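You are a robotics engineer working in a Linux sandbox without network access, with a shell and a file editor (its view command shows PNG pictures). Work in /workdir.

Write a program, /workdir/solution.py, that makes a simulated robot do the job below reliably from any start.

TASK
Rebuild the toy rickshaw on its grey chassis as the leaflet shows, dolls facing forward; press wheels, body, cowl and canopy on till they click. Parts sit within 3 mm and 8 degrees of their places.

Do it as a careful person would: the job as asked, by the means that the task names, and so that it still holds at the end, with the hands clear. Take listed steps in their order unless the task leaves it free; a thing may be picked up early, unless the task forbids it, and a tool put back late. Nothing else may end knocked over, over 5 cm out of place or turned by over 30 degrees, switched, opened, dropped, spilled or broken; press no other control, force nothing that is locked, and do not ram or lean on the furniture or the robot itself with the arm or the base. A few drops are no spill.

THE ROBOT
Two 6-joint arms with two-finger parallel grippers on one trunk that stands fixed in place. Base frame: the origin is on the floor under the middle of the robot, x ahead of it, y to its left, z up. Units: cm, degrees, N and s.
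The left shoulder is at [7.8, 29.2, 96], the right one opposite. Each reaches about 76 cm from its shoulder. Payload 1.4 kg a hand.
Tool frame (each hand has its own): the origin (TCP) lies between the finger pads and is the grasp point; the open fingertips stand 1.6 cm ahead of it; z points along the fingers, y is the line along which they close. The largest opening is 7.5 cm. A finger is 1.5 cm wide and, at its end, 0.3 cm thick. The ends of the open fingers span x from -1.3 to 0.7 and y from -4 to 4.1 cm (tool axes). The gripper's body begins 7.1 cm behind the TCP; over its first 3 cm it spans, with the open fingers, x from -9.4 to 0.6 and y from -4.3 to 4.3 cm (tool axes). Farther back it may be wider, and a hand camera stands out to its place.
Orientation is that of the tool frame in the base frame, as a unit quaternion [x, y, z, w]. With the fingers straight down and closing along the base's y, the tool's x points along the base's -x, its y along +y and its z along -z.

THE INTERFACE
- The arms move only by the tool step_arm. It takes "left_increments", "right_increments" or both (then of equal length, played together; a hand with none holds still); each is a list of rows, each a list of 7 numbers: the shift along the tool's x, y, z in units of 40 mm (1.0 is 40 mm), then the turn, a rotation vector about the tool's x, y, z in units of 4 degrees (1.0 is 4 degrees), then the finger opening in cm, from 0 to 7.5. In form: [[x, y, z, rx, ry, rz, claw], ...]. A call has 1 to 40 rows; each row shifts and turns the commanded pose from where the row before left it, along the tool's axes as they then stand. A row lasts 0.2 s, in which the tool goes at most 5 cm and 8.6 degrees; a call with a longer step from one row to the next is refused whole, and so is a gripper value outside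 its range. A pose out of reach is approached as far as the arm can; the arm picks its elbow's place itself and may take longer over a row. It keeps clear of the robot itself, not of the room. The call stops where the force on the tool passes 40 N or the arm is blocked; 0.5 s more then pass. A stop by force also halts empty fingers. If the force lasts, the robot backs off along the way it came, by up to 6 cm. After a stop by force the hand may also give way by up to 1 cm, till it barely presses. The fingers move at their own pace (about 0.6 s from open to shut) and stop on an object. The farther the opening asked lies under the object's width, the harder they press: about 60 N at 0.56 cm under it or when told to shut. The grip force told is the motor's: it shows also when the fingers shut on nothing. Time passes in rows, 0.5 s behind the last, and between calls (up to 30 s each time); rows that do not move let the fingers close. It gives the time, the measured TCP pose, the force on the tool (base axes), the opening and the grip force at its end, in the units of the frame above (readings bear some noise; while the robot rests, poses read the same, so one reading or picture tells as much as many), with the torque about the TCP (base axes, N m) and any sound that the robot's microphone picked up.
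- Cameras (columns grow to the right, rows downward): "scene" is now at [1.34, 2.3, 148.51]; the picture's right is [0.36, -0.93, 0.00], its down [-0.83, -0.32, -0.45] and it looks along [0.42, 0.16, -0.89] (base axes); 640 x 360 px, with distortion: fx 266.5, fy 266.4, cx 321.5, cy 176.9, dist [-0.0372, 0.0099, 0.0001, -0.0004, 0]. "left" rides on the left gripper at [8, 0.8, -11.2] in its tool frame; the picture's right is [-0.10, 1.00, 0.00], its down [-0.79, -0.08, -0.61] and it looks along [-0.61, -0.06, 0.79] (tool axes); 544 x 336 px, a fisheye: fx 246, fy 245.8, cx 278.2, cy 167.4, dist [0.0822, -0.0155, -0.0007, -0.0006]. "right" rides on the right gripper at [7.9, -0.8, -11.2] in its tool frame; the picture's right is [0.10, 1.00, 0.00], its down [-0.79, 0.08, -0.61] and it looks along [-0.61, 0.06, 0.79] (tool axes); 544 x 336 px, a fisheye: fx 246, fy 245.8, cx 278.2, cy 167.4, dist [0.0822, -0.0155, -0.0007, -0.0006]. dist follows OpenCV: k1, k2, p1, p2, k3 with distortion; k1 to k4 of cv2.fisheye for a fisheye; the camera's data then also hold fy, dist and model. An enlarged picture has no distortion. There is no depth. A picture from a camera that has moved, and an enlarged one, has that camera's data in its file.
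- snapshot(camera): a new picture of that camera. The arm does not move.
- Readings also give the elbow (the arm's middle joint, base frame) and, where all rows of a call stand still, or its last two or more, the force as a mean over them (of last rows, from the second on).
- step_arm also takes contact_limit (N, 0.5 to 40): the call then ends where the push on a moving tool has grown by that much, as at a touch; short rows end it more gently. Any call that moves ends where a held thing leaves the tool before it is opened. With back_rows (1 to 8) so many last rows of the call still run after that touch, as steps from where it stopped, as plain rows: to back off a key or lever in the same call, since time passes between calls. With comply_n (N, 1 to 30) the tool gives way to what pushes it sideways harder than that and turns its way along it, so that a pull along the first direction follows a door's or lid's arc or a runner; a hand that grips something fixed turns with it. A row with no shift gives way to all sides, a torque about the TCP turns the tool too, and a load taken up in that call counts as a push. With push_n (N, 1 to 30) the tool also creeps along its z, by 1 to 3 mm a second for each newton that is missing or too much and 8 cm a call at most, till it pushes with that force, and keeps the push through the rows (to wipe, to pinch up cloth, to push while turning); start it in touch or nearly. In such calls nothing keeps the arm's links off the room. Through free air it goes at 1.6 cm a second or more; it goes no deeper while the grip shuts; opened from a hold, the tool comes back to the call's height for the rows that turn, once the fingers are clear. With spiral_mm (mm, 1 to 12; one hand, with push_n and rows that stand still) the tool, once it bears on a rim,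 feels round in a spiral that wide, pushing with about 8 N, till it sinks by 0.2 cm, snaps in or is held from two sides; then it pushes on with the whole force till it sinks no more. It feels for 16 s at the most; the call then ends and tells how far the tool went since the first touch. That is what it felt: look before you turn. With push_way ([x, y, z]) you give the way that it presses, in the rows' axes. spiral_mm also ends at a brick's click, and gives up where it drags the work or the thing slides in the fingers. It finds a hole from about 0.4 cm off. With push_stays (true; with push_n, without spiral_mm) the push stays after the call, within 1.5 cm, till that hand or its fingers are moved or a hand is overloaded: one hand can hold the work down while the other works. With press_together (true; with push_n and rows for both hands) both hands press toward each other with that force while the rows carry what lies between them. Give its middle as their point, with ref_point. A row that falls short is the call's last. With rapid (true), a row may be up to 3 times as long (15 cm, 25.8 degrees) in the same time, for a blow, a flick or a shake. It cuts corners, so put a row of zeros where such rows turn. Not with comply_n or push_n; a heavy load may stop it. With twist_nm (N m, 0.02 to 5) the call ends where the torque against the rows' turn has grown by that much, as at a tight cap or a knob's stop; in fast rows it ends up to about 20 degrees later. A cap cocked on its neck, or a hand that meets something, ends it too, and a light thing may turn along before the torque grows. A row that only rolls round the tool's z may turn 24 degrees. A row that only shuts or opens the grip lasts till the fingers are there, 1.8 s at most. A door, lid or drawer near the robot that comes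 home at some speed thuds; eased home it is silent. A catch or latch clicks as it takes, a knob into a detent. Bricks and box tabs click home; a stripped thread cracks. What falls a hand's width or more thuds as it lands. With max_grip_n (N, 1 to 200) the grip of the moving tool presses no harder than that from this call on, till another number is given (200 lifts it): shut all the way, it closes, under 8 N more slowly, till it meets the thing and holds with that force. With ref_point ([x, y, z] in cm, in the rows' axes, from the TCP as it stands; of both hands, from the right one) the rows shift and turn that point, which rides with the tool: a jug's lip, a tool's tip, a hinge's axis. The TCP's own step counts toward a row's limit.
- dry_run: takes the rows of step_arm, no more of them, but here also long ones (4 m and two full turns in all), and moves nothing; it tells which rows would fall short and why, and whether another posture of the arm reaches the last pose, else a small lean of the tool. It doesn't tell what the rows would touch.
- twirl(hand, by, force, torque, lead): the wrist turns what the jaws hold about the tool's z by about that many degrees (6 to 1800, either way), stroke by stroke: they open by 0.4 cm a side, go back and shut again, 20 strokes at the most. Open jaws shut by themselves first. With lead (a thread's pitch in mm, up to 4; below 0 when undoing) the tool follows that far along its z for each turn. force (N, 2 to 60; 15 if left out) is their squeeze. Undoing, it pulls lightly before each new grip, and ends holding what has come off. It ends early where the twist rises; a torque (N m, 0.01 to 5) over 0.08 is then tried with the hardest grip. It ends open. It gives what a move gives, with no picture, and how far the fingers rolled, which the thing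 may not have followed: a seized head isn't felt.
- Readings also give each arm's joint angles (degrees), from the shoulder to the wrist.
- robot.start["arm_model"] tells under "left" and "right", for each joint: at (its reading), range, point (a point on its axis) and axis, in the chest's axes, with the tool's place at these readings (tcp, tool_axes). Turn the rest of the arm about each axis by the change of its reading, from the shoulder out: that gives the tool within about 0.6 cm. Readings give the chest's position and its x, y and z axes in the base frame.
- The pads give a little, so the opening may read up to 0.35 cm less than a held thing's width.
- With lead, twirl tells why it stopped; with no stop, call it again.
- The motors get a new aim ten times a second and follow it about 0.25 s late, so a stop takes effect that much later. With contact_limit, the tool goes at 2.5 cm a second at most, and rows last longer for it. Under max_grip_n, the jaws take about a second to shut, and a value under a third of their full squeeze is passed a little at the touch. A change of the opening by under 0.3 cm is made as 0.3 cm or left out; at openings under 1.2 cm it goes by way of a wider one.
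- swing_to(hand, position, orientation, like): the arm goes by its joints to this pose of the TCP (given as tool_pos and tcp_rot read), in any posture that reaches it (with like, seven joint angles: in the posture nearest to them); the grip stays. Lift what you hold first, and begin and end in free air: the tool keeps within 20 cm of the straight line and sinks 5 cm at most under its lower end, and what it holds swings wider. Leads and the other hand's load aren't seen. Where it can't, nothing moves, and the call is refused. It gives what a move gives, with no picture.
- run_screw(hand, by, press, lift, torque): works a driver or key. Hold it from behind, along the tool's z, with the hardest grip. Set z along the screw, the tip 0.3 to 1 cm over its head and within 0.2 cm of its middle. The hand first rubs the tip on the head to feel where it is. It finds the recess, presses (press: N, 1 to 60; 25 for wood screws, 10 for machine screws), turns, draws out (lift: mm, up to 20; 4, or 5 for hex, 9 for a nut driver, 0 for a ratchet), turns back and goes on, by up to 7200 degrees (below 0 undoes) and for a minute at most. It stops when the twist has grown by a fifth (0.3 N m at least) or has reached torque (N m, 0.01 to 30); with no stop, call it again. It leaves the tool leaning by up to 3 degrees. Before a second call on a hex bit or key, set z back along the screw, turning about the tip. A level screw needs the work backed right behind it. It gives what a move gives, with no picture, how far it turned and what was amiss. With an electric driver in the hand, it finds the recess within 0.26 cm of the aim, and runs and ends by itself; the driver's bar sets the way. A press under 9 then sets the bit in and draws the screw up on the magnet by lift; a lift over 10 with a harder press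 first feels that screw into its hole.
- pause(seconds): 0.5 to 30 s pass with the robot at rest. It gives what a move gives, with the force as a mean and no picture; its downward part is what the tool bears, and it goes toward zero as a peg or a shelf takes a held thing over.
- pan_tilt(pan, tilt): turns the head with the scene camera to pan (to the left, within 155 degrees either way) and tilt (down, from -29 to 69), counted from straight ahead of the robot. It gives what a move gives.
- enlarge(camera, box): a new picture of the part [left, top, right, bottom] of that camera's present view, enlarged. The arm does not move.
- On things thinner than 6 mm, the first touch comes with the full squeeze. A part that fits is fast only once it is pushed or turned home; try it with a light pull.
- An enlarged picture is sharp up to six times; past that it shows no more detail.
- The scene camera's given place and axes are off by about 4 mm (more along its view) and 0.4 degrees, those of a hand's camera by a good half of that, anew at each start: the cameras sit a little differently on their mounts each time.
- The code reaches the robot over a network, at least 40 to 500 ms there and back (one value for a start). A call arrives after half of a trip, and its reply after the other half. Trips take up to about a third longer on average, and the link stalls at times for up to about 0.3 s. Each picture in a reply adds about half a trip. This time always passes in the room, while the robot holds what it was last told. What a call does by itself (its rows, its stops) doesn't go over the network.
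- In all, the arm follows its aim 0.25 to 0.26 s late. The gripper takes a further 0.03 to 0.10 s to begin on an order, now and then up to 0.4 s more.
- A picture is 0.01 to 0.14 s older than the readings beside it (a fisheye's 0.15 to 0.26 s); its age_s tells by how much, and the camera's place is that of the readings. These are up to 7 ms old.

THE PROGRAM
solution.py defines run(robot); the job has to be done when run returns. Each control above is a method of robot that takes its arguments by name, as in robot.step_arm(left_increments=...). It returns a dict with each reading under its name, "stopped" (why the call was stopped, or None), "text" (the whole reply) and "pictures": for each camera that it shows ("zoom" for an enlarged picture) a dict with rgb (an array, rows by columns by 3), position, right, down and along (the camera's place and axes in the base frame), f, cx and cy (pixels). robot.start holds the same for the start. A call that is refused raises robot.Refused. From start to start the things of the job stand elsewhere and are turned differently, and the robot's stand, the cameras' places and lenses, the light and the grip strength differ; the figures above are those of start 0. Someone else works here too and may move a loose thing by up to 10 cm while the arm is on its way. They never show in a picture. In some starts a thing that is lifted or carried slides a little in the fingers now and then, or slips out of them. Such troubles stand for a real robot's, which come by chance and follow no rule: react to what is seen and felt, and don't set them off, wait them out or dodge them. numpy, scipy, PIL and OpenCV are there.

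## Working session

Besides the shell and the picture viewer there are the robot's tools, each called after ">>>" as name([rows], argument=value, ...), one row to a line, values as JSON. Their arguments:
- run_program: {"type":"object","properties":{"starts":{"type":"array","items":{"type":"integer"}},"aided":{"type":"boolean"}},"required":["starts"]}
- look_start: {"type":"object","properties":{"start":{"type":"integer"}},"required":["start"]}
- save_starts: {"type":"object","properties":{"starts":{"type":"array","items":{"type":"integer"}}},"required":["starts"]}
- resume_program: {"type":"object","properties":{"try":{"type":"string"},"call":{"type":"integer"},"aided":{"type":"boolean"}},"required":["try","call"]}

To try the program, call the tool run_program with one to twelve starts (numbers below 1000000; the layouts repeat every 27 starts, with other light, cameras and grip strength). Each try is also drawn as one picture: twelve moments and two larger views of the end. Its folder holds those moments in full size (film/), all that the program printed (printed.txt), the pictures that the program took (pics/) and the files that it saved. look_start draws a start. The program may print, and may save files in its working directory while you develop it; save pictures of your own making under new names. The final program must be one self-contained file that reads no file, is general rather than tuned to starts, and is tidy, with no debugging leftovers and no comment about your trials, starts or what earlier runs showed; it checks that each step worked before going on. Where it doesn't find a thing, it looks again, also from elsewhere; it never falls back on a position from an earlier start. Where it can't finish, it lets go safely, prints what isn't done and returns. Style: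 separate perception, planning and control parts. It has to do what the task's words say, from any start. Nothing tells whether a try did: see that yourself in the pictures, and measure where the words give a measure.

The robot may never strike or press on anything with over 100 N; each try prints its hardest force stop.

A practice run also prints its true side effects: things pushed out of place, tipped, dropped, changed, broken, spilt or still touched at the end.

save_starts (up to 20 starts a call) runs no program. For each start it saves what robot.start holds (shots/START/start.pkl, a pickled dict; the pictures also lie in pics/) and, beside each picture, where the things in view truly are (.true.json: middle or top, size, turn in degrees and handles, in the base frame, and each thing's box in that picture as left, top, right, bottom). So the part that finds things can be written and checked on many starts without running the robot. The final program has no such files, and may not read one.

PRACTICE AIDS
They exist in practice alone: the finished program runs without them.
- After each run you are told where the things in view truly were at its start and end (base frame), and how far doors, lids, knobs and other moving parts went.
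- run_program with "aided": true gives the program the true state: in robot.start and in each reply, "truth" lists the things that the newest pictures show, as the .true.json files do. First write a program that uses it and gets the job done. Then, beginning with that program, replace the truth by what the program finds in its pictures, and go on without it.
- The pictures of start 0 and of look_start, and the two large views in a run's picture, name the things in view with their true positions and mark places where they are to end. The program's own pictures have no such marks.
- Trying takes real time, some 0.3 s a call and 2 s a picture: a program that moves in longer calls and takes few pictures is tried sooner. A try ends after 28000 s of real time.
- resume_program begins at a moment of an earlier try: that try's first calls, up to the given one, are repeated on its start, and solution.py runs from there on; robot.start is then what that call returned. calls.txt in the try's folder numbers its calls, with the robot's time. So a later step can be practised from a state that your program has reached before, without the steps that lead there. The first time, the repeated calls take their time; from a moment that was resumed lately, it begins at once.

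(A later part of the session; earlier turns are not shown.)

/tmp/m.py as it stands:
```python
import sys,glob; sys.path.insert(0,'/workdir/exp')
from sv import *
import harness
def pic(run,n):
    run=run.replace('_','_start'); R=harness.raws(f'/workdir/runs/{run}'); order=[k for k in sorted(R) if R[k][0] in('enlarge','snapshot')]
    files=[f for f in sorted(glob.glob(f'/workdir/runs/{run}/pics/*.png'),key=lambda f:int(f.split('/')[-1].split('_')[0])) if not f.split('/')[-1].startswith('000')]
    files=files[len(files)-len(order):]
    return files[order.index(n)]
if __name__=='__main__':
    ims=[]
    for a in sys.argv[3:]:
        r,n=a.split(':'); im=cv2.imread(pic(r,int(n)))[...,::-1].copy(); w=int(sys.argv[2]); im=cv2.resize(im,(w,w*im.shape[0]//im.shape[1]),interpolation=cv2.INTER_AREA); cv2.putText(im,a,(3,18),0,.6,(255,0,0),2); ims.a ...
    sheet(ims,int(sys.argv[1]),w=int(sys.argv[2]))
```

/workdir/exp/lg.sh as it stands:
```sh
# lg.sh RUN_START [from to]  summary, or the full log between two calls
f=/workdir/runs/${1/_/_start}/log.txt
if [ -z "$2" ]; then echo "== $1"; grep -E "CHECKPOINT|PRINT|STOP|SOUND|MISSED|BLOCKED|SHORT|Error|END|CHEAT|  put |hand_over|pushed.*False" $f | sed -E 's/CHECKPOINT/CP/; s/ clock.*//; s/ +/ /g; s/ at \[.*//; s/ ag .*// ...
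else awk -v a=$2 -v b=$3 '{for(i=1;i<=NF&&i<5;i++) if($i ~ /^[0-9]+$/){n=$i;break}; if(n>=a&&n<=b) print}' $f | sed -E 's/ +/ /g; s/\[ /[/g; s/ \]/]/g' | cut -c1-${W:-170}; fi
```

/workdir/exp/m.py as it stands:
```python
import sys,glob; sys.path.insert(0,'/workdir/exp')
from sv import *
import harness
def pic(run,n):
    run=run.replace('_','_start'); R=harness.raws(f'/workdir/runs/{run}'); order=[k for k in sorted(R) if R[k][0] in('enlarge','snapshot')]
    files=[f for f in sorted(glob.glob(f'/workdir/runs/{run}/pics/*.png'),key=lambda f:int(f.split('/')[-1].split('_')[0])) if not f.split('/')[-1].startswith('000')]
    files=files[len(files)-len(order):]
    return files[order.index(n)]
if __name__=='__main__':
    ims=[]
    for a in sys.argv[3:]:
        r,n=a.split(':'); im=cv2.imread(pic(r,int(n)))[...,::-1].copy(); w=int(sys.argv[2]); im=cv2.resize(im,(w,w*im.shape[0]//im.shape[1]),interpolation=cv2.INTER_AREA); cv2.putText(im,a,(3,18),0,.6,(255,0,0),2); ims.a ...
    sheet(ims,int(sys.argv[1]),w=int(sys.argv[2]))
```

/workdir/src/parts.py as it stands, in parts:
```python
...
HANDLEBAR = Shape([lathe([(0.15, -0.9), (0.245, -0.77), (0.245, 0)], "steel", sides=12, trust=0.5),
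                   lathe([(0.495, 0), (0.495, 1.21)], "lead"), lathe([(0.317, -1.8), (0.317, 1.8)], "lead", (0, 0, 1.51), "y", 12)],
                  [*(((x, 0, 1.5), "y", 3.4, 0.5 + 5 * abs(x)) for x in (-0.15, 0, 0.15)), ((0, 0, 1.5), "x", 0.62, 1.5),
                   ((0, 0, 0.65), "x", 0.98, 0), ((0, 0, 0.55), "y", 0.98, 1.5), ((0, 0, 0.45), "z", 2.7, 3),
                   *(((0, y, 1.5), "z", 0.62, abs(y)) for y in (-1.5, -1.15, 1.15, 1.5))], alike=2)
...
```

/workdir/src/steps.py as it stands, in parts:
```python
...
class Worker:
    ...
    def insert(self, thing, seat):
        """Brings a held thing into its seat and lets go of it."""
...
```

```bash
cd /workdir; cat src/plan.py
```

```text
import functools
from collections import namedtuple
import numpy as np
from scipy.spatial import cKDTree
from scipy.spatial.distance import cdist
from geo import *
from parts import *


def _hand_spheres():
    """Spheres (x, y, z, radius) in the tool frame that stand for the shut hand, and how each moves as it opens."""
    sections, rows = np.array(FINGER_SECTIONS)[::-1], []
    for z in (1.48, 1.25, 0.95, 0.6, 0.2, -0.25, -0.8, -1.4, -2.1, -2.9, -3.8, -4.8, -5.9):
        xf, a, b, xb, c, d = (np.interp(z, sections[:, 0], column) for column in sections.T[1:])
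        for s in np.linspace(0, 1, 4 if z > 0.9 else 6):
            inner, outer = a + s * (c - a), b + s * (d - b)
            radius = (outer - inner) / 2
            x = xf - 0.7 * radius + s * (xb - xf + 1.4 * radius)
            rows += [(x, side * (inner + radius), z, radius - 0.03 * min(z, 0), side / 2) for side in (-1, 1)]
    rows += [(x, y, -7.9, 1.9, 0) for x in np.linspace(-8.2, -0.5, 4) for y in np.linspace(-4.2, 4.2, 5)]
    rows += [(x, 0, -12.2, 1.5, 0) for x in (0, 2, 4, 6)]
    rows = np.array([*rows, (8.75, 0, -12.2, 3.0, 0), (-4.4, 0, -12.5, 4.0, 0), (-4.4, 0, -17, 5.0, 0)])
    return rows[:, :4], np.outer(rows[:, 4], (0, 1, 0, 0))


HAND, OPENING = _hand_spheres()
SIGHT_LINE = np.linspace((1.2, 0, -0.4, 0.25), (6.4, 0, -8.7, 0.25), 10)  # from the fingertips to the hand's camera
FINGERTIP = np.array([0.25, 0, 1.52])


def moved(t, spheres):
    points = apply(t, spheres[..., :3])
    return np.concatenate([points, np.broadcast_to(spheres[..., 3:], (*points.shape[:-1], 1))], -1)


def hand_spheres(tools, width):
    return moved(tools, HAND + np.multiply.outer(width, OPENING))


def arm_spheres(hand, tools, joints, width, load=None):
    """Spheres in the room for an arm with its hand and the spheres that ride in it."""
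    axes = hand.chain.forward(joints)[1]
    links = np.stack([axes[..., a, :] + s * (axes[..., a + 1, :] - axes[..., a, :])
                      for a in (1, 2) for s in (0.25, 0.5, 0.75, 1)], -2)
    links = np.concatenate([links, np.full_like(links[..., :1], 5.5)], -1)
    return np.concatenate([hand_spheres(tools, width), links, *([] if load is None else [moved(tools, load)])], -2)


def lowest(spheres):
    return (spheres[..., 2] - spheres[..., 3]).min(-1)


def gap_between(spheres, others):
    """The gap between each of some sets of spheres and one other set."""
    flat = spheres.reshape(-1, 4)
    gaps = np.full(len(flat), 9.0)
    low, high = others[:, :3].min(0) - 13, others[:, :3].max(0) + 13
    near = np.all((flat[:, :3] > low) & (flat[:, :3] < high), 1)
    gaps[near] = (cdist(flat[near, :3], others[:, :3]) - others[:, 3]).min(1) - flat[near, 3]
    return gaps.reshape(spheres.shape[:-1]).min(-1)


def in_batches(function, tools, widths):
    widths = np.broadcast_to(widths, len(tools))
    return np.concatenate([[], *(function(tools[i:i + 100], widths[i:i + 100]) for i in range(0, len(tools), 100))])


def penalty(room, ample, least):
    """The cost of having so much room: none if it is ample, endless under the least."""
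    return np.where(room < least, np.inf, 4 * np.clip((ample - room) / (ample - least), 0, 1) ** 2)


def reach_cost(hand, tools, *others):
    """How awkward it is for a hand to reach tool poses, and with each the poses that go with it."""
    return penalty(np.min([hand.solve(t)[1] for t in (tools, *others)], 0), 20, 3)


class Room:
    """What a hand has to keep clear of, as things stand now; with `alone`, the other arm is thought away."""

    def __init__(self, hand, ignore=(), alone=False):
        rig, mate = hand.rig, hand.rig.other(hand)
        self.hand, self.level = hand, rig.level
        self.placed = [(thing.shape, thing.pose) for thing in rig.things if thing.found and thing not in ignore
                       and thing.holder is not hand and not (alone and thing.holder)]
        self.placed += [(BASE_PLATE, np.eye(4)), (MAST, np.eye(4)), *rig.fences]
        self.mate = None if alone else arm_spheres(mate, mate.tool.pose, mate.joints, mate.width)
        self.load = hand.load_spheres()

    def gaps(self, tools, width, load=None, table=True):
        """The least clearance of the arm at each pose, up to 2 cm."""
        return self.clearances(tools, width, load, table).min(0)

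    def clearances(self, tools, width, load=None, table=True):
        """How far the arm is at each pose from the things, and from the other arm."""
        spheres = arm_spheres(self.hand, tools, self.hand.solve(tools)[0], width, load)
        flat = spheres[..., :3].reshape(-1, 3)
        low, high = flat.min(0), flat.max(0)
        gaps = [shape.gap(t, spheres) for shape, t in self.placed
                if norm(apply(t, shape.middle) - np.clip(apply(t, shape.middle), low, high)) < shape.reach + 7]
        gaps.append(np.minimum(lowest(spheres) - self.level + (0 if table else 0.7), 2))
        return np.array([np.min(gaps, 0), gaps[-1] + 9 if self.mate is None else gap_between(spheres, self.mate)])

    def crowding(self, costs, tools, widths):
        """Adds to the finite costs of grasping at tool poses what the nearness of things costs."""
        costs, open_ = costs.copy(), np.flatnonzero(np.isfinite(costs))
        gaps = functools.partial(self.gaps, table=False)
        tight = in_batches(gaps, tools[open_], widths[open_] + TIGHT)
        spare, roomy = tight.copy(), (tight > 0.02) & (tight < 1)
        spare[roomy] = np.minimum(tight[roomy], in_batches(gaps, tools[open_[roomy]], widths[open_[roomy]] + SPARE))
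        costs[open_] += np.minimum(penalty(spare, 0.7, 0.02), 3 + penalty(tight, 0.7, -0.03)) + 3 * self.is_blind(tools[open_])
        return costs

    def is_blind(self, tools):
        """At which poses something stands between the camera and the fingertips."""
        return np.any([shape.gap(t, moved(tools, SIGHT_LINE), 0.1) < 0 for shape, t in self.placed], 0)

    def opening(self, tool, width):
        """How wide the fingers may open about something of this width."""
        return min(7.5, width + np.clip(SPARE + 2 * self.gaps(tool, width + SPARE, table=False) - 0.4, TIGHT, SPARE))

    def route(self, goal, width, berth=None, margin=1.5):
        """Poses that lead to `goal` by a margin clear of everything, and by a berth of the other arm; or None."""
        hand, berth = self.hand, berth or self.hand.rig.berth
        start, (end, leeway) = hand.joints, hand.solve(goal)
        if leeway < 0:
            return None
        ends = hand.chain.pose(np.array([start, end]))
        tight, low = self.clearances(ends, width, self.load), self.heights(ends, width)
        for vias in self._detours(start, end):
            corners = [start, *vias, end]
            poses = hand.chain.pose(np.vstack([np.linspace(a, b, 2 + int(np.abs(b - a) @ [1, 1, 0.8, 0.5, 0.4, 0.3] / 3))[1:]
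                                               for a, b in zip(corners, corners[1:])]))
            away = cdist(poses[:, :3, 3], ends[:, :3, 3]) + angle_between(poses[:, None], ends) / 20
            needs = np.minimum([[margin], [berth]], np.min(tight[:, None] - 0.1 + 0.2 * away, 2))
            cruising = np.minimum(5, np.min(low - 2 + 0.5 * cdist(poses[:, :2, 3], ends[:, :2, 3]), 1))
            if np.all(self.heights(poses, width) > cruising) and all(
                    np.all(self.clearances(poses[::stride], width, self.load) >= needs[:, ::stride]) for stride in (6, 1)):
                return [*poses[:-1], goal]
        return None

    def way_out(self, width):
        """Poses that lead by small steps to where there is more room; none if there is enough here."""
        steps, way = np.stack(np.meshgrid(*[(0, -0.7, 0.7)] * 3), -1).reshape(-1, 3), [self.hand.tool.pose]
        for _ in range(10):
            tools = pose(steps) @ way[-1]
            room = [1, 0.5] @ np.minimum(self.clearances(tools, width, self.load), [[1.6], [4]])
            best = np.argmax(room - 0.02 * norm(steps) - 9 * (self.hand.solve(tools)[1] < 1))
            if best == 0:
                break
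            way.append(tools[best])
        return way[1:]

    def heights(self, tools, width):
        """How far the hand and its load are over the table."""
        spheres = [hand_spheres(tools, width), *([] if self.load is None else [moved(tools, self.load)])]
        return lowest(np.concatenate(spheres, -2)) - self.level

    def raised(self, joints, height):
        """Joint angles with the tool higher up, and nearer to the shoulder where it has to be."""
        t = self.hand.chain.pose(joints)
        inward = unit((self.hand.chain.base - t[:3, 3]) * [1, 1, 0])
        found, leeway = self.hand.solve(pose(np.outer([0, 2, 5, 9, 14], inward) + height * UP) @ t)
        return found[np.argmax(leeway > 1)] if leeway.max() > 1 else joints

    def drawn_back(self, joints, distance):
        found, leeway = self.hand.solve(self.hand.chain.pose(joints) @ shift(z=-distance))
        return found if leeway > 1 else joints

    def _detours(self, start, end):
        yield []
        for way in (3, 7, 14):
            for aside in (self.raised, self.drawn_back):
                first, last = aside(start, way), aside(end, way)
                yield from ([first], [last], [first, last])
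        random = np.random.default_rng(0)
        for _ in range(80):
            first, last = (random.choice([self.raised, self.drawn_back])(q, random.uniform(2, 14)) for q in (start, end))
            middle = first + (last - first) * random.uniform(0, 1, 6) + random.normal(0, 1, 6) * [15, 0, 0, 0, 10, 20]
            middle = self.raised(middle + [0, -random.uniform(0, 30), 0, 0, 0, 0], random.uniform(0, 8))
            if self.hand.chain.leeway(middle) > 2:
                yield [first, middle, last]


Grasps = namedtuple("Grasps", "pose width cost")  # tool poses in a thing's frame, with what belongs to each
SPARE, TIGHT = 1.0, 0.45  # by how much the fingers open wider than what they take, with room and without
PAD_GIVE = 0.09  # by how much the opening reads less than what is gripped
PAD_POINTS = [(0.25, 1.34, 5.0), (0.27, 1.22, 2.0), (-0.1, 1.22, 2.5), (0, 1.05, 1.0), (-0.12, 0.62, 0.3), (-0.25, 0.17, 0.0)]


@functools.lru_cache(maxsize=32)
def grasps_of(shape):
    """Every way to close the fingers on a shape's pinches without touching it elsewhere."""
    poses, widths, costs = [], [], []
    for middle, axis, width, cost in shape.pinches:
        for sign in (1, -1):
            closing = sign * direction(axis)
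            first = pose(middle, frame_along(-UP if abs(closing[2]) < 0.5 else (1, 0, 0), closing))
            for x, z, shallowness in PAD_POINTS:
                poses += list(first @ turn("y", np.arange(0, 360, 9)) @ shift(-x, 0, -z))
                widths += [width] * 40
                costs += [cost + shallowness] * 40
    poses, widths, costs = np.array(poses), np.array(widths), np.array(costs)
    free = in_batches(lambda tools, width: shape.gap(np.eye(4), hand_spheres(tools, width + 0.4)), poses, widths) > 0.05
    return Grasps(poses[free], widths[free], costs[free])


def present_grasp(thing):
    """The grasp in which a thing is held. It can be kept, but not be taken anew."""
    return Grasps(inv(thing.local)[None], np.array([thing.holder.width + PAD_GIVE]), np.array([np.inf]))


def lean(tools):
    """By how many degrees tools point away from straight down."""
    return angle_to(tools[..., :3, 2], -UP)


def visit_costs(hand, shape, grasps, places):
    """For each place and grasp, how awkward it is to have the hand there. At all places the shape lies alike."""
    support = apply(places[0], shape.corners)[:, 2].min()
    least = np.where(np.isfinite(grasps.cost), 0.04, -0.15)
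    clear = np.flatnonzero(lowest(hand_spheres(places[0] @ grasps.pose, grasps.width + SPARE)) > support + least)
    costs = np.full((len(places), len(grasps.pose)), np.inf)
    for row, place in zip(costs, places):
        tools = place @ grasps.pose[clear]
        row[clear] = reach_cost(hand, tools, tools @ shift(z=-3), shift(z=2.5) @ tools) + (lean(tools) / 40) ** 2
    return costs


Step = namedtuple("Step", "kind hand grasp width place")


class Ways:
    """Finds the cheapest chain of takes, puts and handovers that ends in a grasp fit for a purpose.
    `purpose(hand, grasps)` gives each grasp's cost for it. A state is a hand together with a grasp."""

    PUT, PASS = 6.0, 16.0

    def __init__(self, rig, thing, purpose, hands):
        self.rig, self.thing, self.hands = rig, thing, hands
        self.spin, self.holder = thing.free_spin(), thing.holder
        self.grasps = grasps_of(thing.shape)._replace(pose=self.spin @ grasps_of(thing.shape).pose)
        if self.holder:
            self.grasps = Grasps(*map(np.concatenate, zip(self.grasps, present_grasp(thing))))
        self.count = len(self.grasps.pose)
        self.grip_costs = np.concatenate([self.grasps.cost + thing.misses(hand, self.grasps.pose) for hand in hands])
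        self.end_costs = np.concatenate([purpose(hand, self.grasps) for hand in hands])
        self.rooms = [Room(hand, thing.members, alone=True) for hand in hands]
        self.places, self.place_costs, self.visits = np.zeros((0, 4, 4)), np.zeros(0), np.zeros((0, len(self.grip_costs)))
        self.handy, self.passes, self.checked = [], None, set()
        if self.holder:
            self.start = np.full(len(self.grip_costs), np.inf)
            self.start[(hands.index(self.holder) + 1) * self.count - 1] = 0
        else:
            self.start = self._crowded(thing.pose, self._visits(thing.pose[None])[0]) + self.grip_costs

    def next_step(self):
        """What to do now; None if there is no way."""
        for widen, good_enough in ((None, self.PUT + 3), (self._add_places, self.PASS + 12), (self._add_passes, np.inf)):
            if widen:
                widen()
            cost, states, vias = self._cheapest()
            while cost < good_enough and not self._confirm(states, vias):
                cost, states, vias = self._cheapest()
            if cost < good_enough:
                self.cost, self.plan = cost, (states, vias)
                if not self.holder or not vias:
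                    return self._step("keep" if self.holder else "take", states[0])
                if vias[0] >= 0:
                    return self._step("put", states[0], self.places[vias[0]])
                return self._step("pass", states[1], self._meeting(*states[:2]))
        return None

    def _step(self, kind, state, place=None):
        hand, grasp = divmod(state, self.count)
        return Step(kind, self.hands[hand], self.grasps.pose[grasp], self.grasps.width[grasp], place)

    def _visits(self, places):
        return np.hstack([visit_costs(hand, self.thing.shape, self.grasps, places) for hand in self.hands])

    def _crowded(self, place, costs):
        return np.concatenate([room.crowding(part, place @ self.grasps.pose, self.grasps.width)
                               for room, part in zip(self.rooms, costs.reshape(len(self.hands), -1))])

    def _add_places(self):
        for rest, steadiness in self.thing.shape.rests:
            places, costs = free_places(self.rig, self.thing, rest @ inv(self.spin)) if steadiness >= 8 else ([], [])
            if len(places):
                self.places, self.visits = np.r_[self.places, places], np.r_[self.visits, self._visits(places)]
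                self.place_costs = np.r_[self.place_costs, costs + self.PUT + penalty(steadiness, 18, 8) / 2]

    def _add_passes(self):
        if len(self.hands) == 2:
            firm = np.flatnonzero(self.grasps.cost < 3.5)
            self.handy = np.union1d(np.random.default_rng(0).permutation(firm)[:500], [self.count - 1])
            along = self.grasps.pose[self.handy, :3, 2]
            self.passes = np.where(along @ along.T < 0.3, self.PASS, np.inf)

    def _cheapest(self):
        """The cost, the states, and between them the places (-1 for a handover) of the best way, as far as known."""
        costs, trail, best, everyone = self.start, [], (np.inf, [], []), np.arange(len(self.start))
        for _ in range(4):
            states, vias = [int(np.argmin(costs + self.end_costs))], []
            if (costs + self.end_costs)[states[0]] < best[0]:
                cost = (costs + self.end_costs)[states[0]]
                for before, via in trail[::-1]:
                    states, vias = [int(before[states[0]]), *states], [int(via[states[0]]), *vias]
                best = cost, states, vias
            if not len(self.places) or costs.min() + self.PUT >= best[0]:
                break
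            putting = self.visits + costs
            taking = self.visits + (putting.min(1) + self.place_costs)[:, None]
            via = taking.argmin(0)
            before, reached = putting.argmin(1)[via], taking[via, everyone]
            for giver in range(2 if len(self.handy) else 0):
                givers, takers = self.handy + giver * self.count, self.handy + (1 - giver) * self.count
                passing = self.passes + costs[givers, None]
                better = passing.min(0) < reached[takers]
                takers = takers[better]
                reached[takers], before[takers], via[takers] = passing.min(0)[better], givers[passing.argmin(0)[better]], -1
            costs = reached + self.grip_costs
            trail.append((before, via))
        return best

    def _confirm(self, states, vias):
        """Looks closer at the first leg that was only thought to be free; tells whether all of them were known."""
        for giver, taker, via in zip(states, states[1:], vias):
            if via >= 0:
                if via not in self.checked:
                    self.checked.add(via)
                    self.visits[via] = self._crowded(self.places[via], self.visits[via])
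                    return False
                continue
            pair = np.searchsorted(self.handy, [giver % self.count, taker % self.count])
            for grasp in pair:
                if (grasp,) not in self.checked:
                    self.checked.add((grasp,))
                    open_ = np.flatnonzero(np.isfinite(self.passes[grasp]))
                    poses, widths, _ = (column[self.handy] for column in self.grasps)
                    gaps = gripper(round(widths[grasp] + 0.4, 1)).gap(poses[grasp], hand_spheres(poses[open_], widths[open_] + 0.5))
                    self.passes[grasp, open_] = self.passes[open_, grasp] = self.PASS + 2 * penalty(gaps, 0.9, 0.15)
                    return False
            if self._meeting(giver, taker) is None:
                self.passes[tuple(pair)] = np.inf
                return False
        return True

    def _meeting(self, *states):
        middle = pose(self.thing.shape.middle)
        sides = [(step.hand, inv(middle) @ step.grasp, step.width + SPARE) for step in (self._step(None, s) for s in states)]
        found = meeting(self.rig, *sides, 180, self.thing.shape.reach)
        return None if found is None else found[1] @ inv(middle)


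def meeting(rig, first, second, slant, reach):
    """A place over the table where two hands can work on one thing, and its cost. Each side is a hand, its tool's
    pose in the frame that is sought, and its opening. That frame's z slants by so many degrees at most."""
    random, count = np.random.default_rng(0), 12000
    turns = turn("z", random.uniform(0, 360, count))
    turns = turns @ turn("x", np.degrees(np.arccos(random.uniform(np.cos(np.radians(slant)), 1, count))))
    turns = turns @ turn("z", random.uniform(0, 360, count))
    offsets = random.uniform((-4, -10, 3), (12, 10, 24), (count, 3))
    frames = pose(rig.site[:3, 3] + offsets) @ turns
    costs = offsets[:, 2] / 4 + norm(offsets[:, :2]) / 8 + 2 * (angle_to(frames[:, :3, 2], UP) / slant) ** 2
    for hand, tool, _ in (first, second):
        frames, costs = frames[np.isfinite(costs)], costs[np.isfinite(costs)]
        costs = costs + 2 * penalty(np.min([hand.solve(frames @ tool @ shift(z=z))[1] for z in (0, -4)], 0), 25, 7)
    order = np.argsort(costs)[:min(120, np.isfinite(costs).sum())]
    ball = np.array([[0, 0, 0, reach]])
    for batch in (order[start:start + 15] for start in range(0, len(order), 15)):
        gaps = [Room(hand, alone=True).gaps(frames[batch] @ tool, width, moved(inv(tool), ball)) for hand, tool, width in (first, second)]
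        for index in batch[np.min(gaps, 0) > 1.8]:
            arms = [arm_spheres(hand, frames[index] @ tool, hand.solve(frames[index] @ tool)[0], width)
                    for hand, tool, width in (first, second)]
            if min(gap_between(a[a[:, 3] > 1.4], b) for a, b in (arms, arms[::-1])) > 0.8:
                return costs[index], frames[index]
    return None


SIGHTS = np.array([turn("z", azimuth) @ turn("y", 90 + dip) for dip in (12, 24, 36, 50, 65, 85)
                   for azimuth in range(0, 360, 15 if dip < 60 else 40)])


def viewpoints(hand, point, wish, distances, room, berth):
    """Free poses of the tool from which its camera sees a point past the fingers, the best first.
    `wish(directions)` tells what each direction of sight costs; the later distances cost more."""
    sights, axes = SIGHTS[:, :3, 2], (SIGHTS @ (turn("z", np.arange(0, 360, 24)) @ turn("y", 21))[:, None])[..., :3, :3]
    tools = pose(point - np.multiply.outer(distances, sights)[:, None] - axes @ hand.camera.local[:3, 3], axes)
    joints, leeway = hand.solve(tools)
    costs = wish(sights) + penalty(leeway, 15, 3) + np.abs(joints - hand.joints) @ [1, 1, 0.7, 0.5, 0.5, 0.3] / 80
    costs += penalty(tools[..., 0, 3] - hand.chain.base[0], 20, 10)
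    costs, tools = (costs + 1.2 * np.arange(len(distances))[:, None, None]).ravel(), tools.reshape(-1, 4, 4)
    order = np.argsort(costs)[:min(4000, np.isfinite(costs).sum())]
    for batch in (order[start:start + 40] for start in range(0, len(order), 40)):
        yield from tools[batch[np.all(room.clearances(tools[batch], hand.width, room.load).T > (1.7, berth), 1)]]


def poke(hand, thing, point, way):
    """The best pose, after its cost, for the shut fingers to stand just before a point of a thing and push it by a way."""
    along, room, random = unit(way), Room(hand, [thing], alone=True), np.random.default_rng(0)
    axes = turn("z", random.uniform(0, 360, 9000)) @ turn("y", random.uniform(100, 175, 9000)) @ turn("z", random.uniform(0, 360, 9000))
    axes = axes[np.abs(axes[:, :3, 2] @ along - 0.2) < 0.6]
    tools = pose(point + 0.3 * unit(np.cross(along, np.cross(axes[:, :3, 2], along))) - 0.5 * along) @ axes @ shift(*-FINGERTIP)
    costs = reach_cost(hand, tools, tools @ shift(z=-4)) + 2 * (axes[:, :3, 2] @ along) ** 2
    tools, costs = tools[np.isfinite(costs)], costs[np.isfinite(costs)]
    for _ in range(4):
        gaps = in_batches(lambda some, width: thing.shape.gap(thing.pose, hand_spheres(some, width)), tools, 0.0)
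        tools = pose(np.outer(np.minimum(gaps - 0.2, 0), along)) @ tools
    costs[gaps < 0.15] = np.inf
    for stage in (tools, pose(way + 0.2 * along) @ tools, tools @ shift(z=-2), tools @ shift(z=-4)):
        open_ = np.flatnonzero(np.isfinite(costs))
        costs[open_] += penalty(in_batches(room.gaps, stage[open_], 0.0), 0.8, 0.12) + 0.75 * room.is_blind(tools[open_])
    return min(zip(costs, tools), key=lambda option: option[0], default=(np.inf, None))


def hidden(points, sights, placed):
    """For each direction of sight, the share of some points that shapes at their poses would hide."""
    lines = points[:, None] - np.multiply.outer(np.arange(1.0, 14, 0.7), sights).transpose(1, 0, 2)[:, None]
    lines = np.concatenate([lines, np.full_like(lines[..., :1], 0.2)], -1)
    return np.mean(np.min([np.ones(lines.shape[:2]), *(shape.gap(t, lines, 0.1) for shape, t in placed)], 0) < 0, 1)


def likeliest_aim(misses):
    """By how much a seat most likely lies beside where it is seen, given the places at which a part has missed it."""
    spots = np.stack(np.meshgrid(*[np.linspace(-0.4, 0.4, 33)] * 2), -1).reshape(-1, 2)
    hits = np.exp(-(cdist(spots, np.vstack([spots, *misses])) / 0.13) ** 2)
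    odds = np.exp(-0.5 * (norm(spots) / 0.15) ** 2) * np.prod(1 - 0.85 * hits[:, len(spots):], 1)
    return spots[np.argmax(odds @ hits[:, :len(spots)])]


GROUND = np.stack(np.meshgrid(np.arange(14.0, 100), np.arange(-65.0, 95), indexing="ij"), -1)


def on_ground(chart, points):
    """Looks points up in a chart that has a value for each point of the ground."""
    cells = np.clip(np.rint(points[..., :2] - GROUND[0, 0]).astype(int), 0, np.array(chart.shape) - 1)
    return chart[cells[..., 0], cells[..., 1]]


def free_room(rig, ignore):
    """Charts of how far the table's edge or the nearest thing is, and of where a tray is."""
    points, room, on_tray = np.dstack([GROUND, np.full(rig.ground.shape, rig.level)]), rig.ground, np.zeros(rig.ground.shape, bool)
    for thing in rig.things:
        if thing.found and not thing.holder and thing not in ignore:
            if thing.shape.reach < 15:
                gaps = cKDTree(apply(thing.pose, thing.shape.skin[:, :3])[:, :2]).query(GROUND)[0] - 0.5
            else:
                beyond = (np.abs(apply(inv(thing.pose), points) - thing.shape.middle) - (thing.shape.high - thing.shape.middle))[..., :2]
                gaps = norm(np.maximum(beyond, 0))
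                if thing.shape is TRAY:
                    on_tray |= gaps == 0
                    gaps = np.maximum(gaps, -beyond.max(-1) - 0.8)
            room = np.minimum(room, gaps)
    return room, on_tray


def distances_out(rig, points):
    """How far points lie from each arm's base, along the table."""
    return np.array([norm((points - hand.chain.base)[..., :2]) for hand in rig.hands])


def free_frames(rig, thing, size, trays):
    """Level frames on the table or a tray, by spot and heading, and the room about a footprint of this half size."""
    room, on_tray = free_room(rig, thing.members)
    spots = GROUND[(room > size.min() + 1) & (trays | ~on_tray)]
    spots = np.column_stack([spots, rig.level + TRAY_FLOOR * on_ground(on_tray, spots)])
    spots = spots[distances_out(rig, spots).min(0) < 56]
    frames = pose(spots)[:, None] @ turn("z", np.arange(0, 360, 20))
    footprint = np.stack(np.meshgrid(*(np.linspace(-s, s, int(s / 1.3) + 2) for s in size), 0), -1).reshape(-1, 3)
    return frames, on_ground(room, apply(frames, footprint)).min(-1)


def free_places(rig, thing, rest):
    """Where a thing can be laid in a rest, and the costs: for each heading, a place for both hands and one for each."""
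    frames, room = free_frames(rig, thing, np.abs(apply(rest, thing.shape.corners)[:, :2]).max(0), True)
    stretch = np.maximum(np.abs(distances_out(rig, frames[..., :3, 3]) - 40) - 4, 0) / 3
    costs = penalty(room, 5, 1.2) + norm((frames - rig.site)[..., :3, 3]) / 30
    best = np.zeros(costs.shape, bool)
    for each in (*stretch, stretch.max(0)) if len(frames) else ():
        best[(costs + each).argmin(0), np.arange(costs.shape[1])] = True
    best &= np.isfinite(costs)
    return frames[best] @ rest, costs[best]


def dropping_spot(hand, thing):
    """The handiest pose of the tool that has the fingertips on the table, with room for a thing all round; or None."""
    frames, room = free_frames(hand.rig, thing, np.full(2, thing.shape.reach), False)
    tools = (frames @ turn("y", 180) @ shift(*-FINGERTIP)).reshape(-1, 4, 4)
    costs = penalty(room.ravel(), 8, -2) + reach_cost(hand, tools, shift(z=2 * thing.shape.reach) @ tools) + apart(tools, hand.tool.pose) / 20
    return tools[costs.argmin()] if np.isfinite(costs).any() else None


def sites(rig, chassis):
    """Level poses on the bare table for the middle of the vehicle, some for each heading, and their costs.
    It is best for each arm to have one of its sides."""
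    frames, room = free_frames(rig, chassis, np.array([8.2, 3.7]), False)
    distances = distances_out(rig, frames[..., :3, 3])
    costs = 2 * penalty(room, 7, 1.5) + (np.maximum(distances - 46, 0) + np.maximum(34 - distances, 0)).sum(0) / 2
    best = np.isfinite(costs) & (np.argsort(np.argsort(costs, 0), 0) < 8)
    return frames[best], costs[best] + 12 * frames[best][:, 1, 0] ** 2


def lying_odds(rig, lost, ground, placed):
    """How likely it is for each point of the ground that one of some lost things lies there."""
    odds = (0.05 if 0 < len(lost) < 3 else 0.6) * (rig.ground > -2) * (distances_out(rig, ground).min(0) < 58)
    for thing in lost:
        if thing.parent is not None:
            odds += 2 * np.exp(-0.5 * (norm(ground - thing.middle * [1, 1, 0] - rig.level * UP) / 9) ** 2)
    balls = np.dstack([ground, np.zeros(odds.shape)])[:, :, None]
    for shape, t in placed:
        odds += (shape is TRAY) * np.all(np.abs(apply(inv(t), ground)[..., :2]) < TRAY.high[:2] + 5, -1)
    for shape, t in placed:
        odds *= shape.gap(t, balls) > 0
    return odds


def bounds(rig, points, brinks):
    """From points that are known to be over the table, and its front edge if that was seen: a chart of how far inside
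    its edge each point of the ground is at least, and fences before what may stand beside and behind."""
    frame = max(brinks, key=lambda brink: -apply(inv(brink), points.mean(0))[0], default=np.eye(4))
    low, high = (function(apply(inv(frame), points)[:, :2], 0) for function in (np.min, np.max))
    low[0] = min(low[0], 2.5) if brinks else low[0]
    ground = (GROUND - frame[:2, 3]) @ frame[:2, :2]
    left, right, back = max(points[:, 1].max() + 9, 58), min(points[:, 1].min() - 9, -58), points[:, 0].max() + 12
    fences = [shift(y=left) @ turn("z", 90), shift(y=right) @ turn("z", -90), shift(back, 0, -68)]
    return np.minimum(ground - low, high - ground).min(-1) + 1.5, [(WALL, rig.table.pose @ fence) for fence in fences]
```

```bash
cd /workdir; ls runs/045_start57/state*; W=200 bash exp/lg.sh 045_57 918 1090 | grep -E "handlebar|COMPARE|PRINT|take|put" | cut -c1-200 | head -40; cat /tmp/off.py
```

```text
runs/045_start57/state_0.pkl
runs/045_start57/state_1010.pkl
runs/045_start57/state_1087.pkl
runs/045_start57/state_1161.pkl
runs/045_start57/state_1238.pkl
runs/045_start57/state_1328.pkl
runs/045_start57/state_145.pkl
runs/045_start57/state_197.pkl
runs/045_start57/state_246.pkl
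runs/045_start57/state_310.pkl
runs/045_start57/state_387.pkl
runs/045_start57/state_419.pkl
runs/045_start57/state_471.pkl
runs/045_start57/state_550.pkl
runs/045_start57/state_588.pkl
runs/045_start57/state_632.pkl
runs/045_start57/state_668.pkl
runs/045_start57/state_740.pkl
runs/045_start57/state_792.pkl
runs/045_start57/state_843.pkl
runs/045_start57/state_913.pkl
 verify 918 handlebar MISSED 0.20/7 0.16/5 0.49/6 0.30/5
 MOVED 918 handlebar False [11.11 0. 4.35 0. -0. 0.] sea [-0.3 0.1 -0.] y1 ben y1 han [-3.7 -5.5 -4.1] y-46 t180 dri y3 pas y-2 can y1
 proof 928 handlebar no 54/31 47/27 46/32 ext 4.0 [49. -3. 76.]
 proof 929 handlebar no 53/54 49/45 41/55 41/21 41/32 41/37 41/18 ext 2.6 TRUE
 proof 930 handlebar no 50/40 49/21 45/41 42/19 ext 3.8 [41. 6. 76.]
 lost handlebar block level 73.97
 proof 934 handlebar no 57/36 51/30 51/8 47/31 ext 3.9 [34. 43. 76.]
 proof 935 handlebar no 53/44 53/34 53/31 52/37 ext 5.0 [34. 51. 76.]
 proof 936 handlebar no 52/43 42/41 41/33 ext 3.9 [47. 50. 76.]
 lost handlebar block level 73.97
 proof 939 handlebar no 58/47 51/35 51/37 51/39 ext 3.8 [33. -39. 76.]
 proof 940 handlebar no 53/37 50/30 48/30 48/21 ext 4.1 [44. -33. 76.]
 proof 941 handlebar no 50/57 44/74 44/50 44/26 42/29 42/25 ext 4.7 [73. -38. 76.]
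 lost handlebar block level 73.97
 proof 947 handlebar UNSURE 62/60 51/37 47/33 ext 3.9 TRUE
 proof 948 handlebar no 54/57 51/43 49/40 49/43 ext 3.8 [47. -15. 76.]
 proof 949 handlebar no 52/54 50/85 46/39 45/28 44/29 44/36 ext 4.2 TRUE
 FOUND 949 handlebar [50.25 12.96 75.59] z [-0. 0.02 1.]
 proof 953 handlebar UNSURE 67/72 67/42 64/56 64/37 ext 4.7 TRUE
 FOUND 953 handlebar [50.83 11.54 74.34] z [-0.69 0.72 -0.01]
 proof 961 handlebar no 58/52 51/48 51/50 50/50 50/20 49/18 ext 4.8 TRUE
 proof 962 handlebar no 58/54 51/45 51/51 50/47 50/22 49/18 49/21 ext 4.8 TRUE
 proof 963 handlebar no 47/32 44/57 42/0 42/54 41/14 ext 1.0 [45. 9. 76.]
 proof 964 handlebar no 46/53 45/50 45/32 45/16 45/12 ext 4.4 [48. -1. 76.]
 lost handlebar block level 73.99
 proof 971 handlebar UNSURE 57/64 55/49 51/37 ext 3.8 TRUE
 proof 972 handlebar no 56/38 49/38 48/45 ext 3.8 [49. -2. 76.]
 proof 973 handlebar no 55/40 49/39 43/46 ext 3.8 [50. -2. 76.]
 FOUND 973 handlebar [50.06 11.79 75.38] z [-0.01 0.01 1.]
 proof 980 handlebar no 49/66 48/47 48/40 47/36 47/39 47/41 47/17 ext 4.8 TRUE
 proof 983 handlebar UNSURE 65/65 65/36 63/26 63/61 62/41 62/24 62/20 ext 2.9 [65. -4. 75.]
 proof 984 handlebar no 64/51 64/36 64/19 64/41 63/36 63/14 ext 3.6 [64. -4. 75.]
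 proof 985 handlebar no 50/38 50/23 49/32 49/0 46/0 ext 1.9 [43. 9. 76.]
 FOUND 985 handlebar [65.71 -4.13 74.75] z [0.47 0.88 0.01]
 COMPARE 988 map [0.5 -0.4 -0.1] -0.5 handlebar [15.2 -15.8 -0.4] y0 t-90; LOST
 take 988 canopy left w 5.65 at [-3.59 0. 2.68] z [-0.45 0. -0.89] x [0.89 0. -0.45] 
 put 1000 canopy left w 5.71 at [-3.56 -0. 2.71] z [-0.46 0. -0.89] x [0.89 0. -0.46] [47.99 18. 74.02]
PRINT 1010 Trying to mount the handlebar: no grasp of the handlebar will do
CHECKPOINT mount_the_handlebar call 1010 clock 1482.4 cpu 321
 verify 1015 handlebar MISSED 0.04/9 0.13/5 0.36/8 0.39/7
import sys; sys.path.insert(0,'/workdir/exp')
from harness import *
class Dummy:
    start=None; Refused=Exception
def load(r,n): return restore(Dummy(),f"/workdir/runs/{r.replace('_','_start')}/state_{n}.pkl")
```

```bash
cd /workdir; sed -n 60,82p src/parts.py; sed -n 30,42p src/parts.py; grep -n "rests" src/*.py | cut -c1-170; python - <<'E'
import sys; sys.path.insert(0,'/workdir/src')
from parts import *
for r,s in HANDLEBAR.rests: print(r[2].round(2),round(s,1))
print(HANDLEBAR.pinches)
E
python exp/m.py 4 400 045_57:929 045_57:947 045_57:949 045_57:953 045_57:961 045_57:971 045_57:980 045_57:983
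```

```text
              slab([(1.41, 0.9), (1.41, 1.37), (3.15, 2.4), (3.5, 2.4), (3.5, 0.9)], (2.14, 2.5), "black"),
              box((-3.5, 0.6), (2.5, 2.76), (2.45, 2.7), "black"), *arch(-0.7, -0.485, 2.02, 2.24, (2.5, 3.71), "black"),
              box((-3.56, -3.5), (1.4, 2.25), (1.15, 2.0), "red"))],
    [((-0.3, 0, 2.57), "y", 5.52, 0), ((2.7, 0, 0.9), "y", 5.0, 2), ((3.325, 0, 1.8), "x", 0.35, 3),
     ((-3.2, 1.9, 1.6), "z", 3.2, 4), ((-3.2, -1.9, 1.6), "z", 3.2, 4)])
COWL = Shape([
    box((-1.5, 0.9), 2.5, (0, 2.68), "black"), lathe([(0.29, 2.66), (0.29, 2.685)], "hole", (-0.9, 0, 0), sides=12),
    *mirrored(lathe([(0.425, 0.9), (0.34, 1.03), (0.13, 1.09)], "lamp", (0, 2.01, 1.975), "x", 12)),
    slab([(0.9, 1.48), (0.9, 1.77), (2.53, 1.87), (3.72, 1.57), (4.19, 1.18)], 1.59, "orange")],
    [((-0.2, 0, 1.6), "y", 5.0, 0), ((-0.3, 0, 2.3), "x", 2.4, 2), *(((-0.3, y, 1.34), "z", 2.68, 2) for y in (-1.7, 0, 1.7))])
SEAT = Shape([box(1.2, 1.49, (0, 1.99), "brown", 0.08), box((-1.49, -1.11), 1.49, (0.92, 3.2), "brown", 0.12),
              peg(0, 0, 1.99, 2.79, "brown")],
             [((-0.1, 0, 1.4), "y", 2.98, 0), ((-0.15, 0, 1.5), "x", 2.69, 1), ((-1.3, 0, 2.7), "x", 0.38, 3)])
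BENCH = Shape([box((-1.83, 1.06), 2.05, (0, 1.3), "red", 0.16), box((-1.83, -1.12), 2.05, (1.27, 4.03), "red", 0.22),
               peg(0, 0, 1.3, 2.09, "red")],
              [((-1.475, 0, 3.2), "y", 4.1, 0), ((-0.4, 0, 0.65), "y", 4.1, 0.5), ((-1.475, 0, 3.2), "x", 0.71, 0.5),
               ((0, 1.3, 0.65), "z", 1.3, 2), ((0, -1.3, 0.65), "z", 1.3, 2)])
HANDLEBAR = Shape([lathe([(0.15, -0.9), (0.245, -0.77), (0.245, 0)], "steel", sides=12, trust=0.5),
                   lathe([(0.495, 0), (0.495, 1.21)], "lead"), lathe([(0.317, -1.8), (0.317, 1.8)], "lead", (0, 0, 1.51), "y", 12)],
                  [*(((x, 0, 1.5), "y", 3.4, 0.5 + 5 * abs(x)) for x in (-0.15, 0, 0.15)), ((0, 0, 1.5), "x", 0.62, 1.5),
                   ((0, 0, 0.65), "x", 0.98, 0), ((0, 0, 0.55), "y", 0.98, 1.5), ((0, 0, 0.45), "z", 2.7, 3),
                   *(((0, y, 1.5), "z", 0.62, abs(y)) for y in (-1.5, -1.15, 1.15, 1.5))], alike=2)
DRIVER, PASSENGER = doll("green"), doll("pink")

HEAD = (0, 0, 3.235)


def doll(colour):
    return Shape([lathe([(0.86, 0), (0.89, 0.3), (0.89, 1.8), (0.67, 2.3), (0.3, 2.55)], colour, sides=24),
                  dome(0.825, -0.8, "skin", HEAD, rings=12), dome(0.85, 0.41, "hair", HEAD, rings=5),
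                  dome(0.845, -0.16, "hair", HEAD, "x").moved(turn("z", 180)),
                  *mirrored(dome(0.107, -0.09, "hair", (0.72, 0.28, 3.3), "x", 4, 6, 0.5))], across(1.2, 1.78, 0), round_=True)


def across(height, width, cost):
    """Pinches from all sides of something round."""
src/job.py:137:        rest = min((rest for rest, _ in self.chassis.shape.rests), key=lambda rest: -rest[2, 2])
src/plan.py:286:        for rest, steadiness in self.thing.shape.rests:
src/scout.py:141:    foot, steadiness = max(((thing.free_spin() @ inv(rest), steadiness) for rest, steadiness in thing.shape.rests),
src/shapes.py:175:    def rests(self):
src/spot.py:112:        for rest, _ in shape.rests:
src/steps.py:301:        for rest, steadiness in thing.shape.rests:
[ 1.  -0.1  0.   0.5] 8.7
[-1.   0.1  0.   0.5] 8.7
[0.  0.  1.  0.9] 4.5
[((-0.15, 0, 1.5), 'y', 3.4, 1.25), ((0, 0, 1.5), 'y', 3.4, 0.5), ((0.15, 0, 1.5), 'y', 3.4, 1.25), ((0, 0, 1.5), 'x', 0.62, 1.5), ((0, 0, 0.65), 'x', 0.98, 0), ((0, 0, 0.55), 'y', 0.98, 1.5), ((0, 0, 0.45), 'z', 2.7, 3), ((0, -1.5, 1.5), 'z', 0.62, 1.5), ((0, -1.15, 1.5), 'z', 0.62, 1.15), ((0, 1.15, 1.5), 'z', 0.62, 1.15), ((0, 1.5, 1.5), 'z', 0.62, 1.5)]
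```

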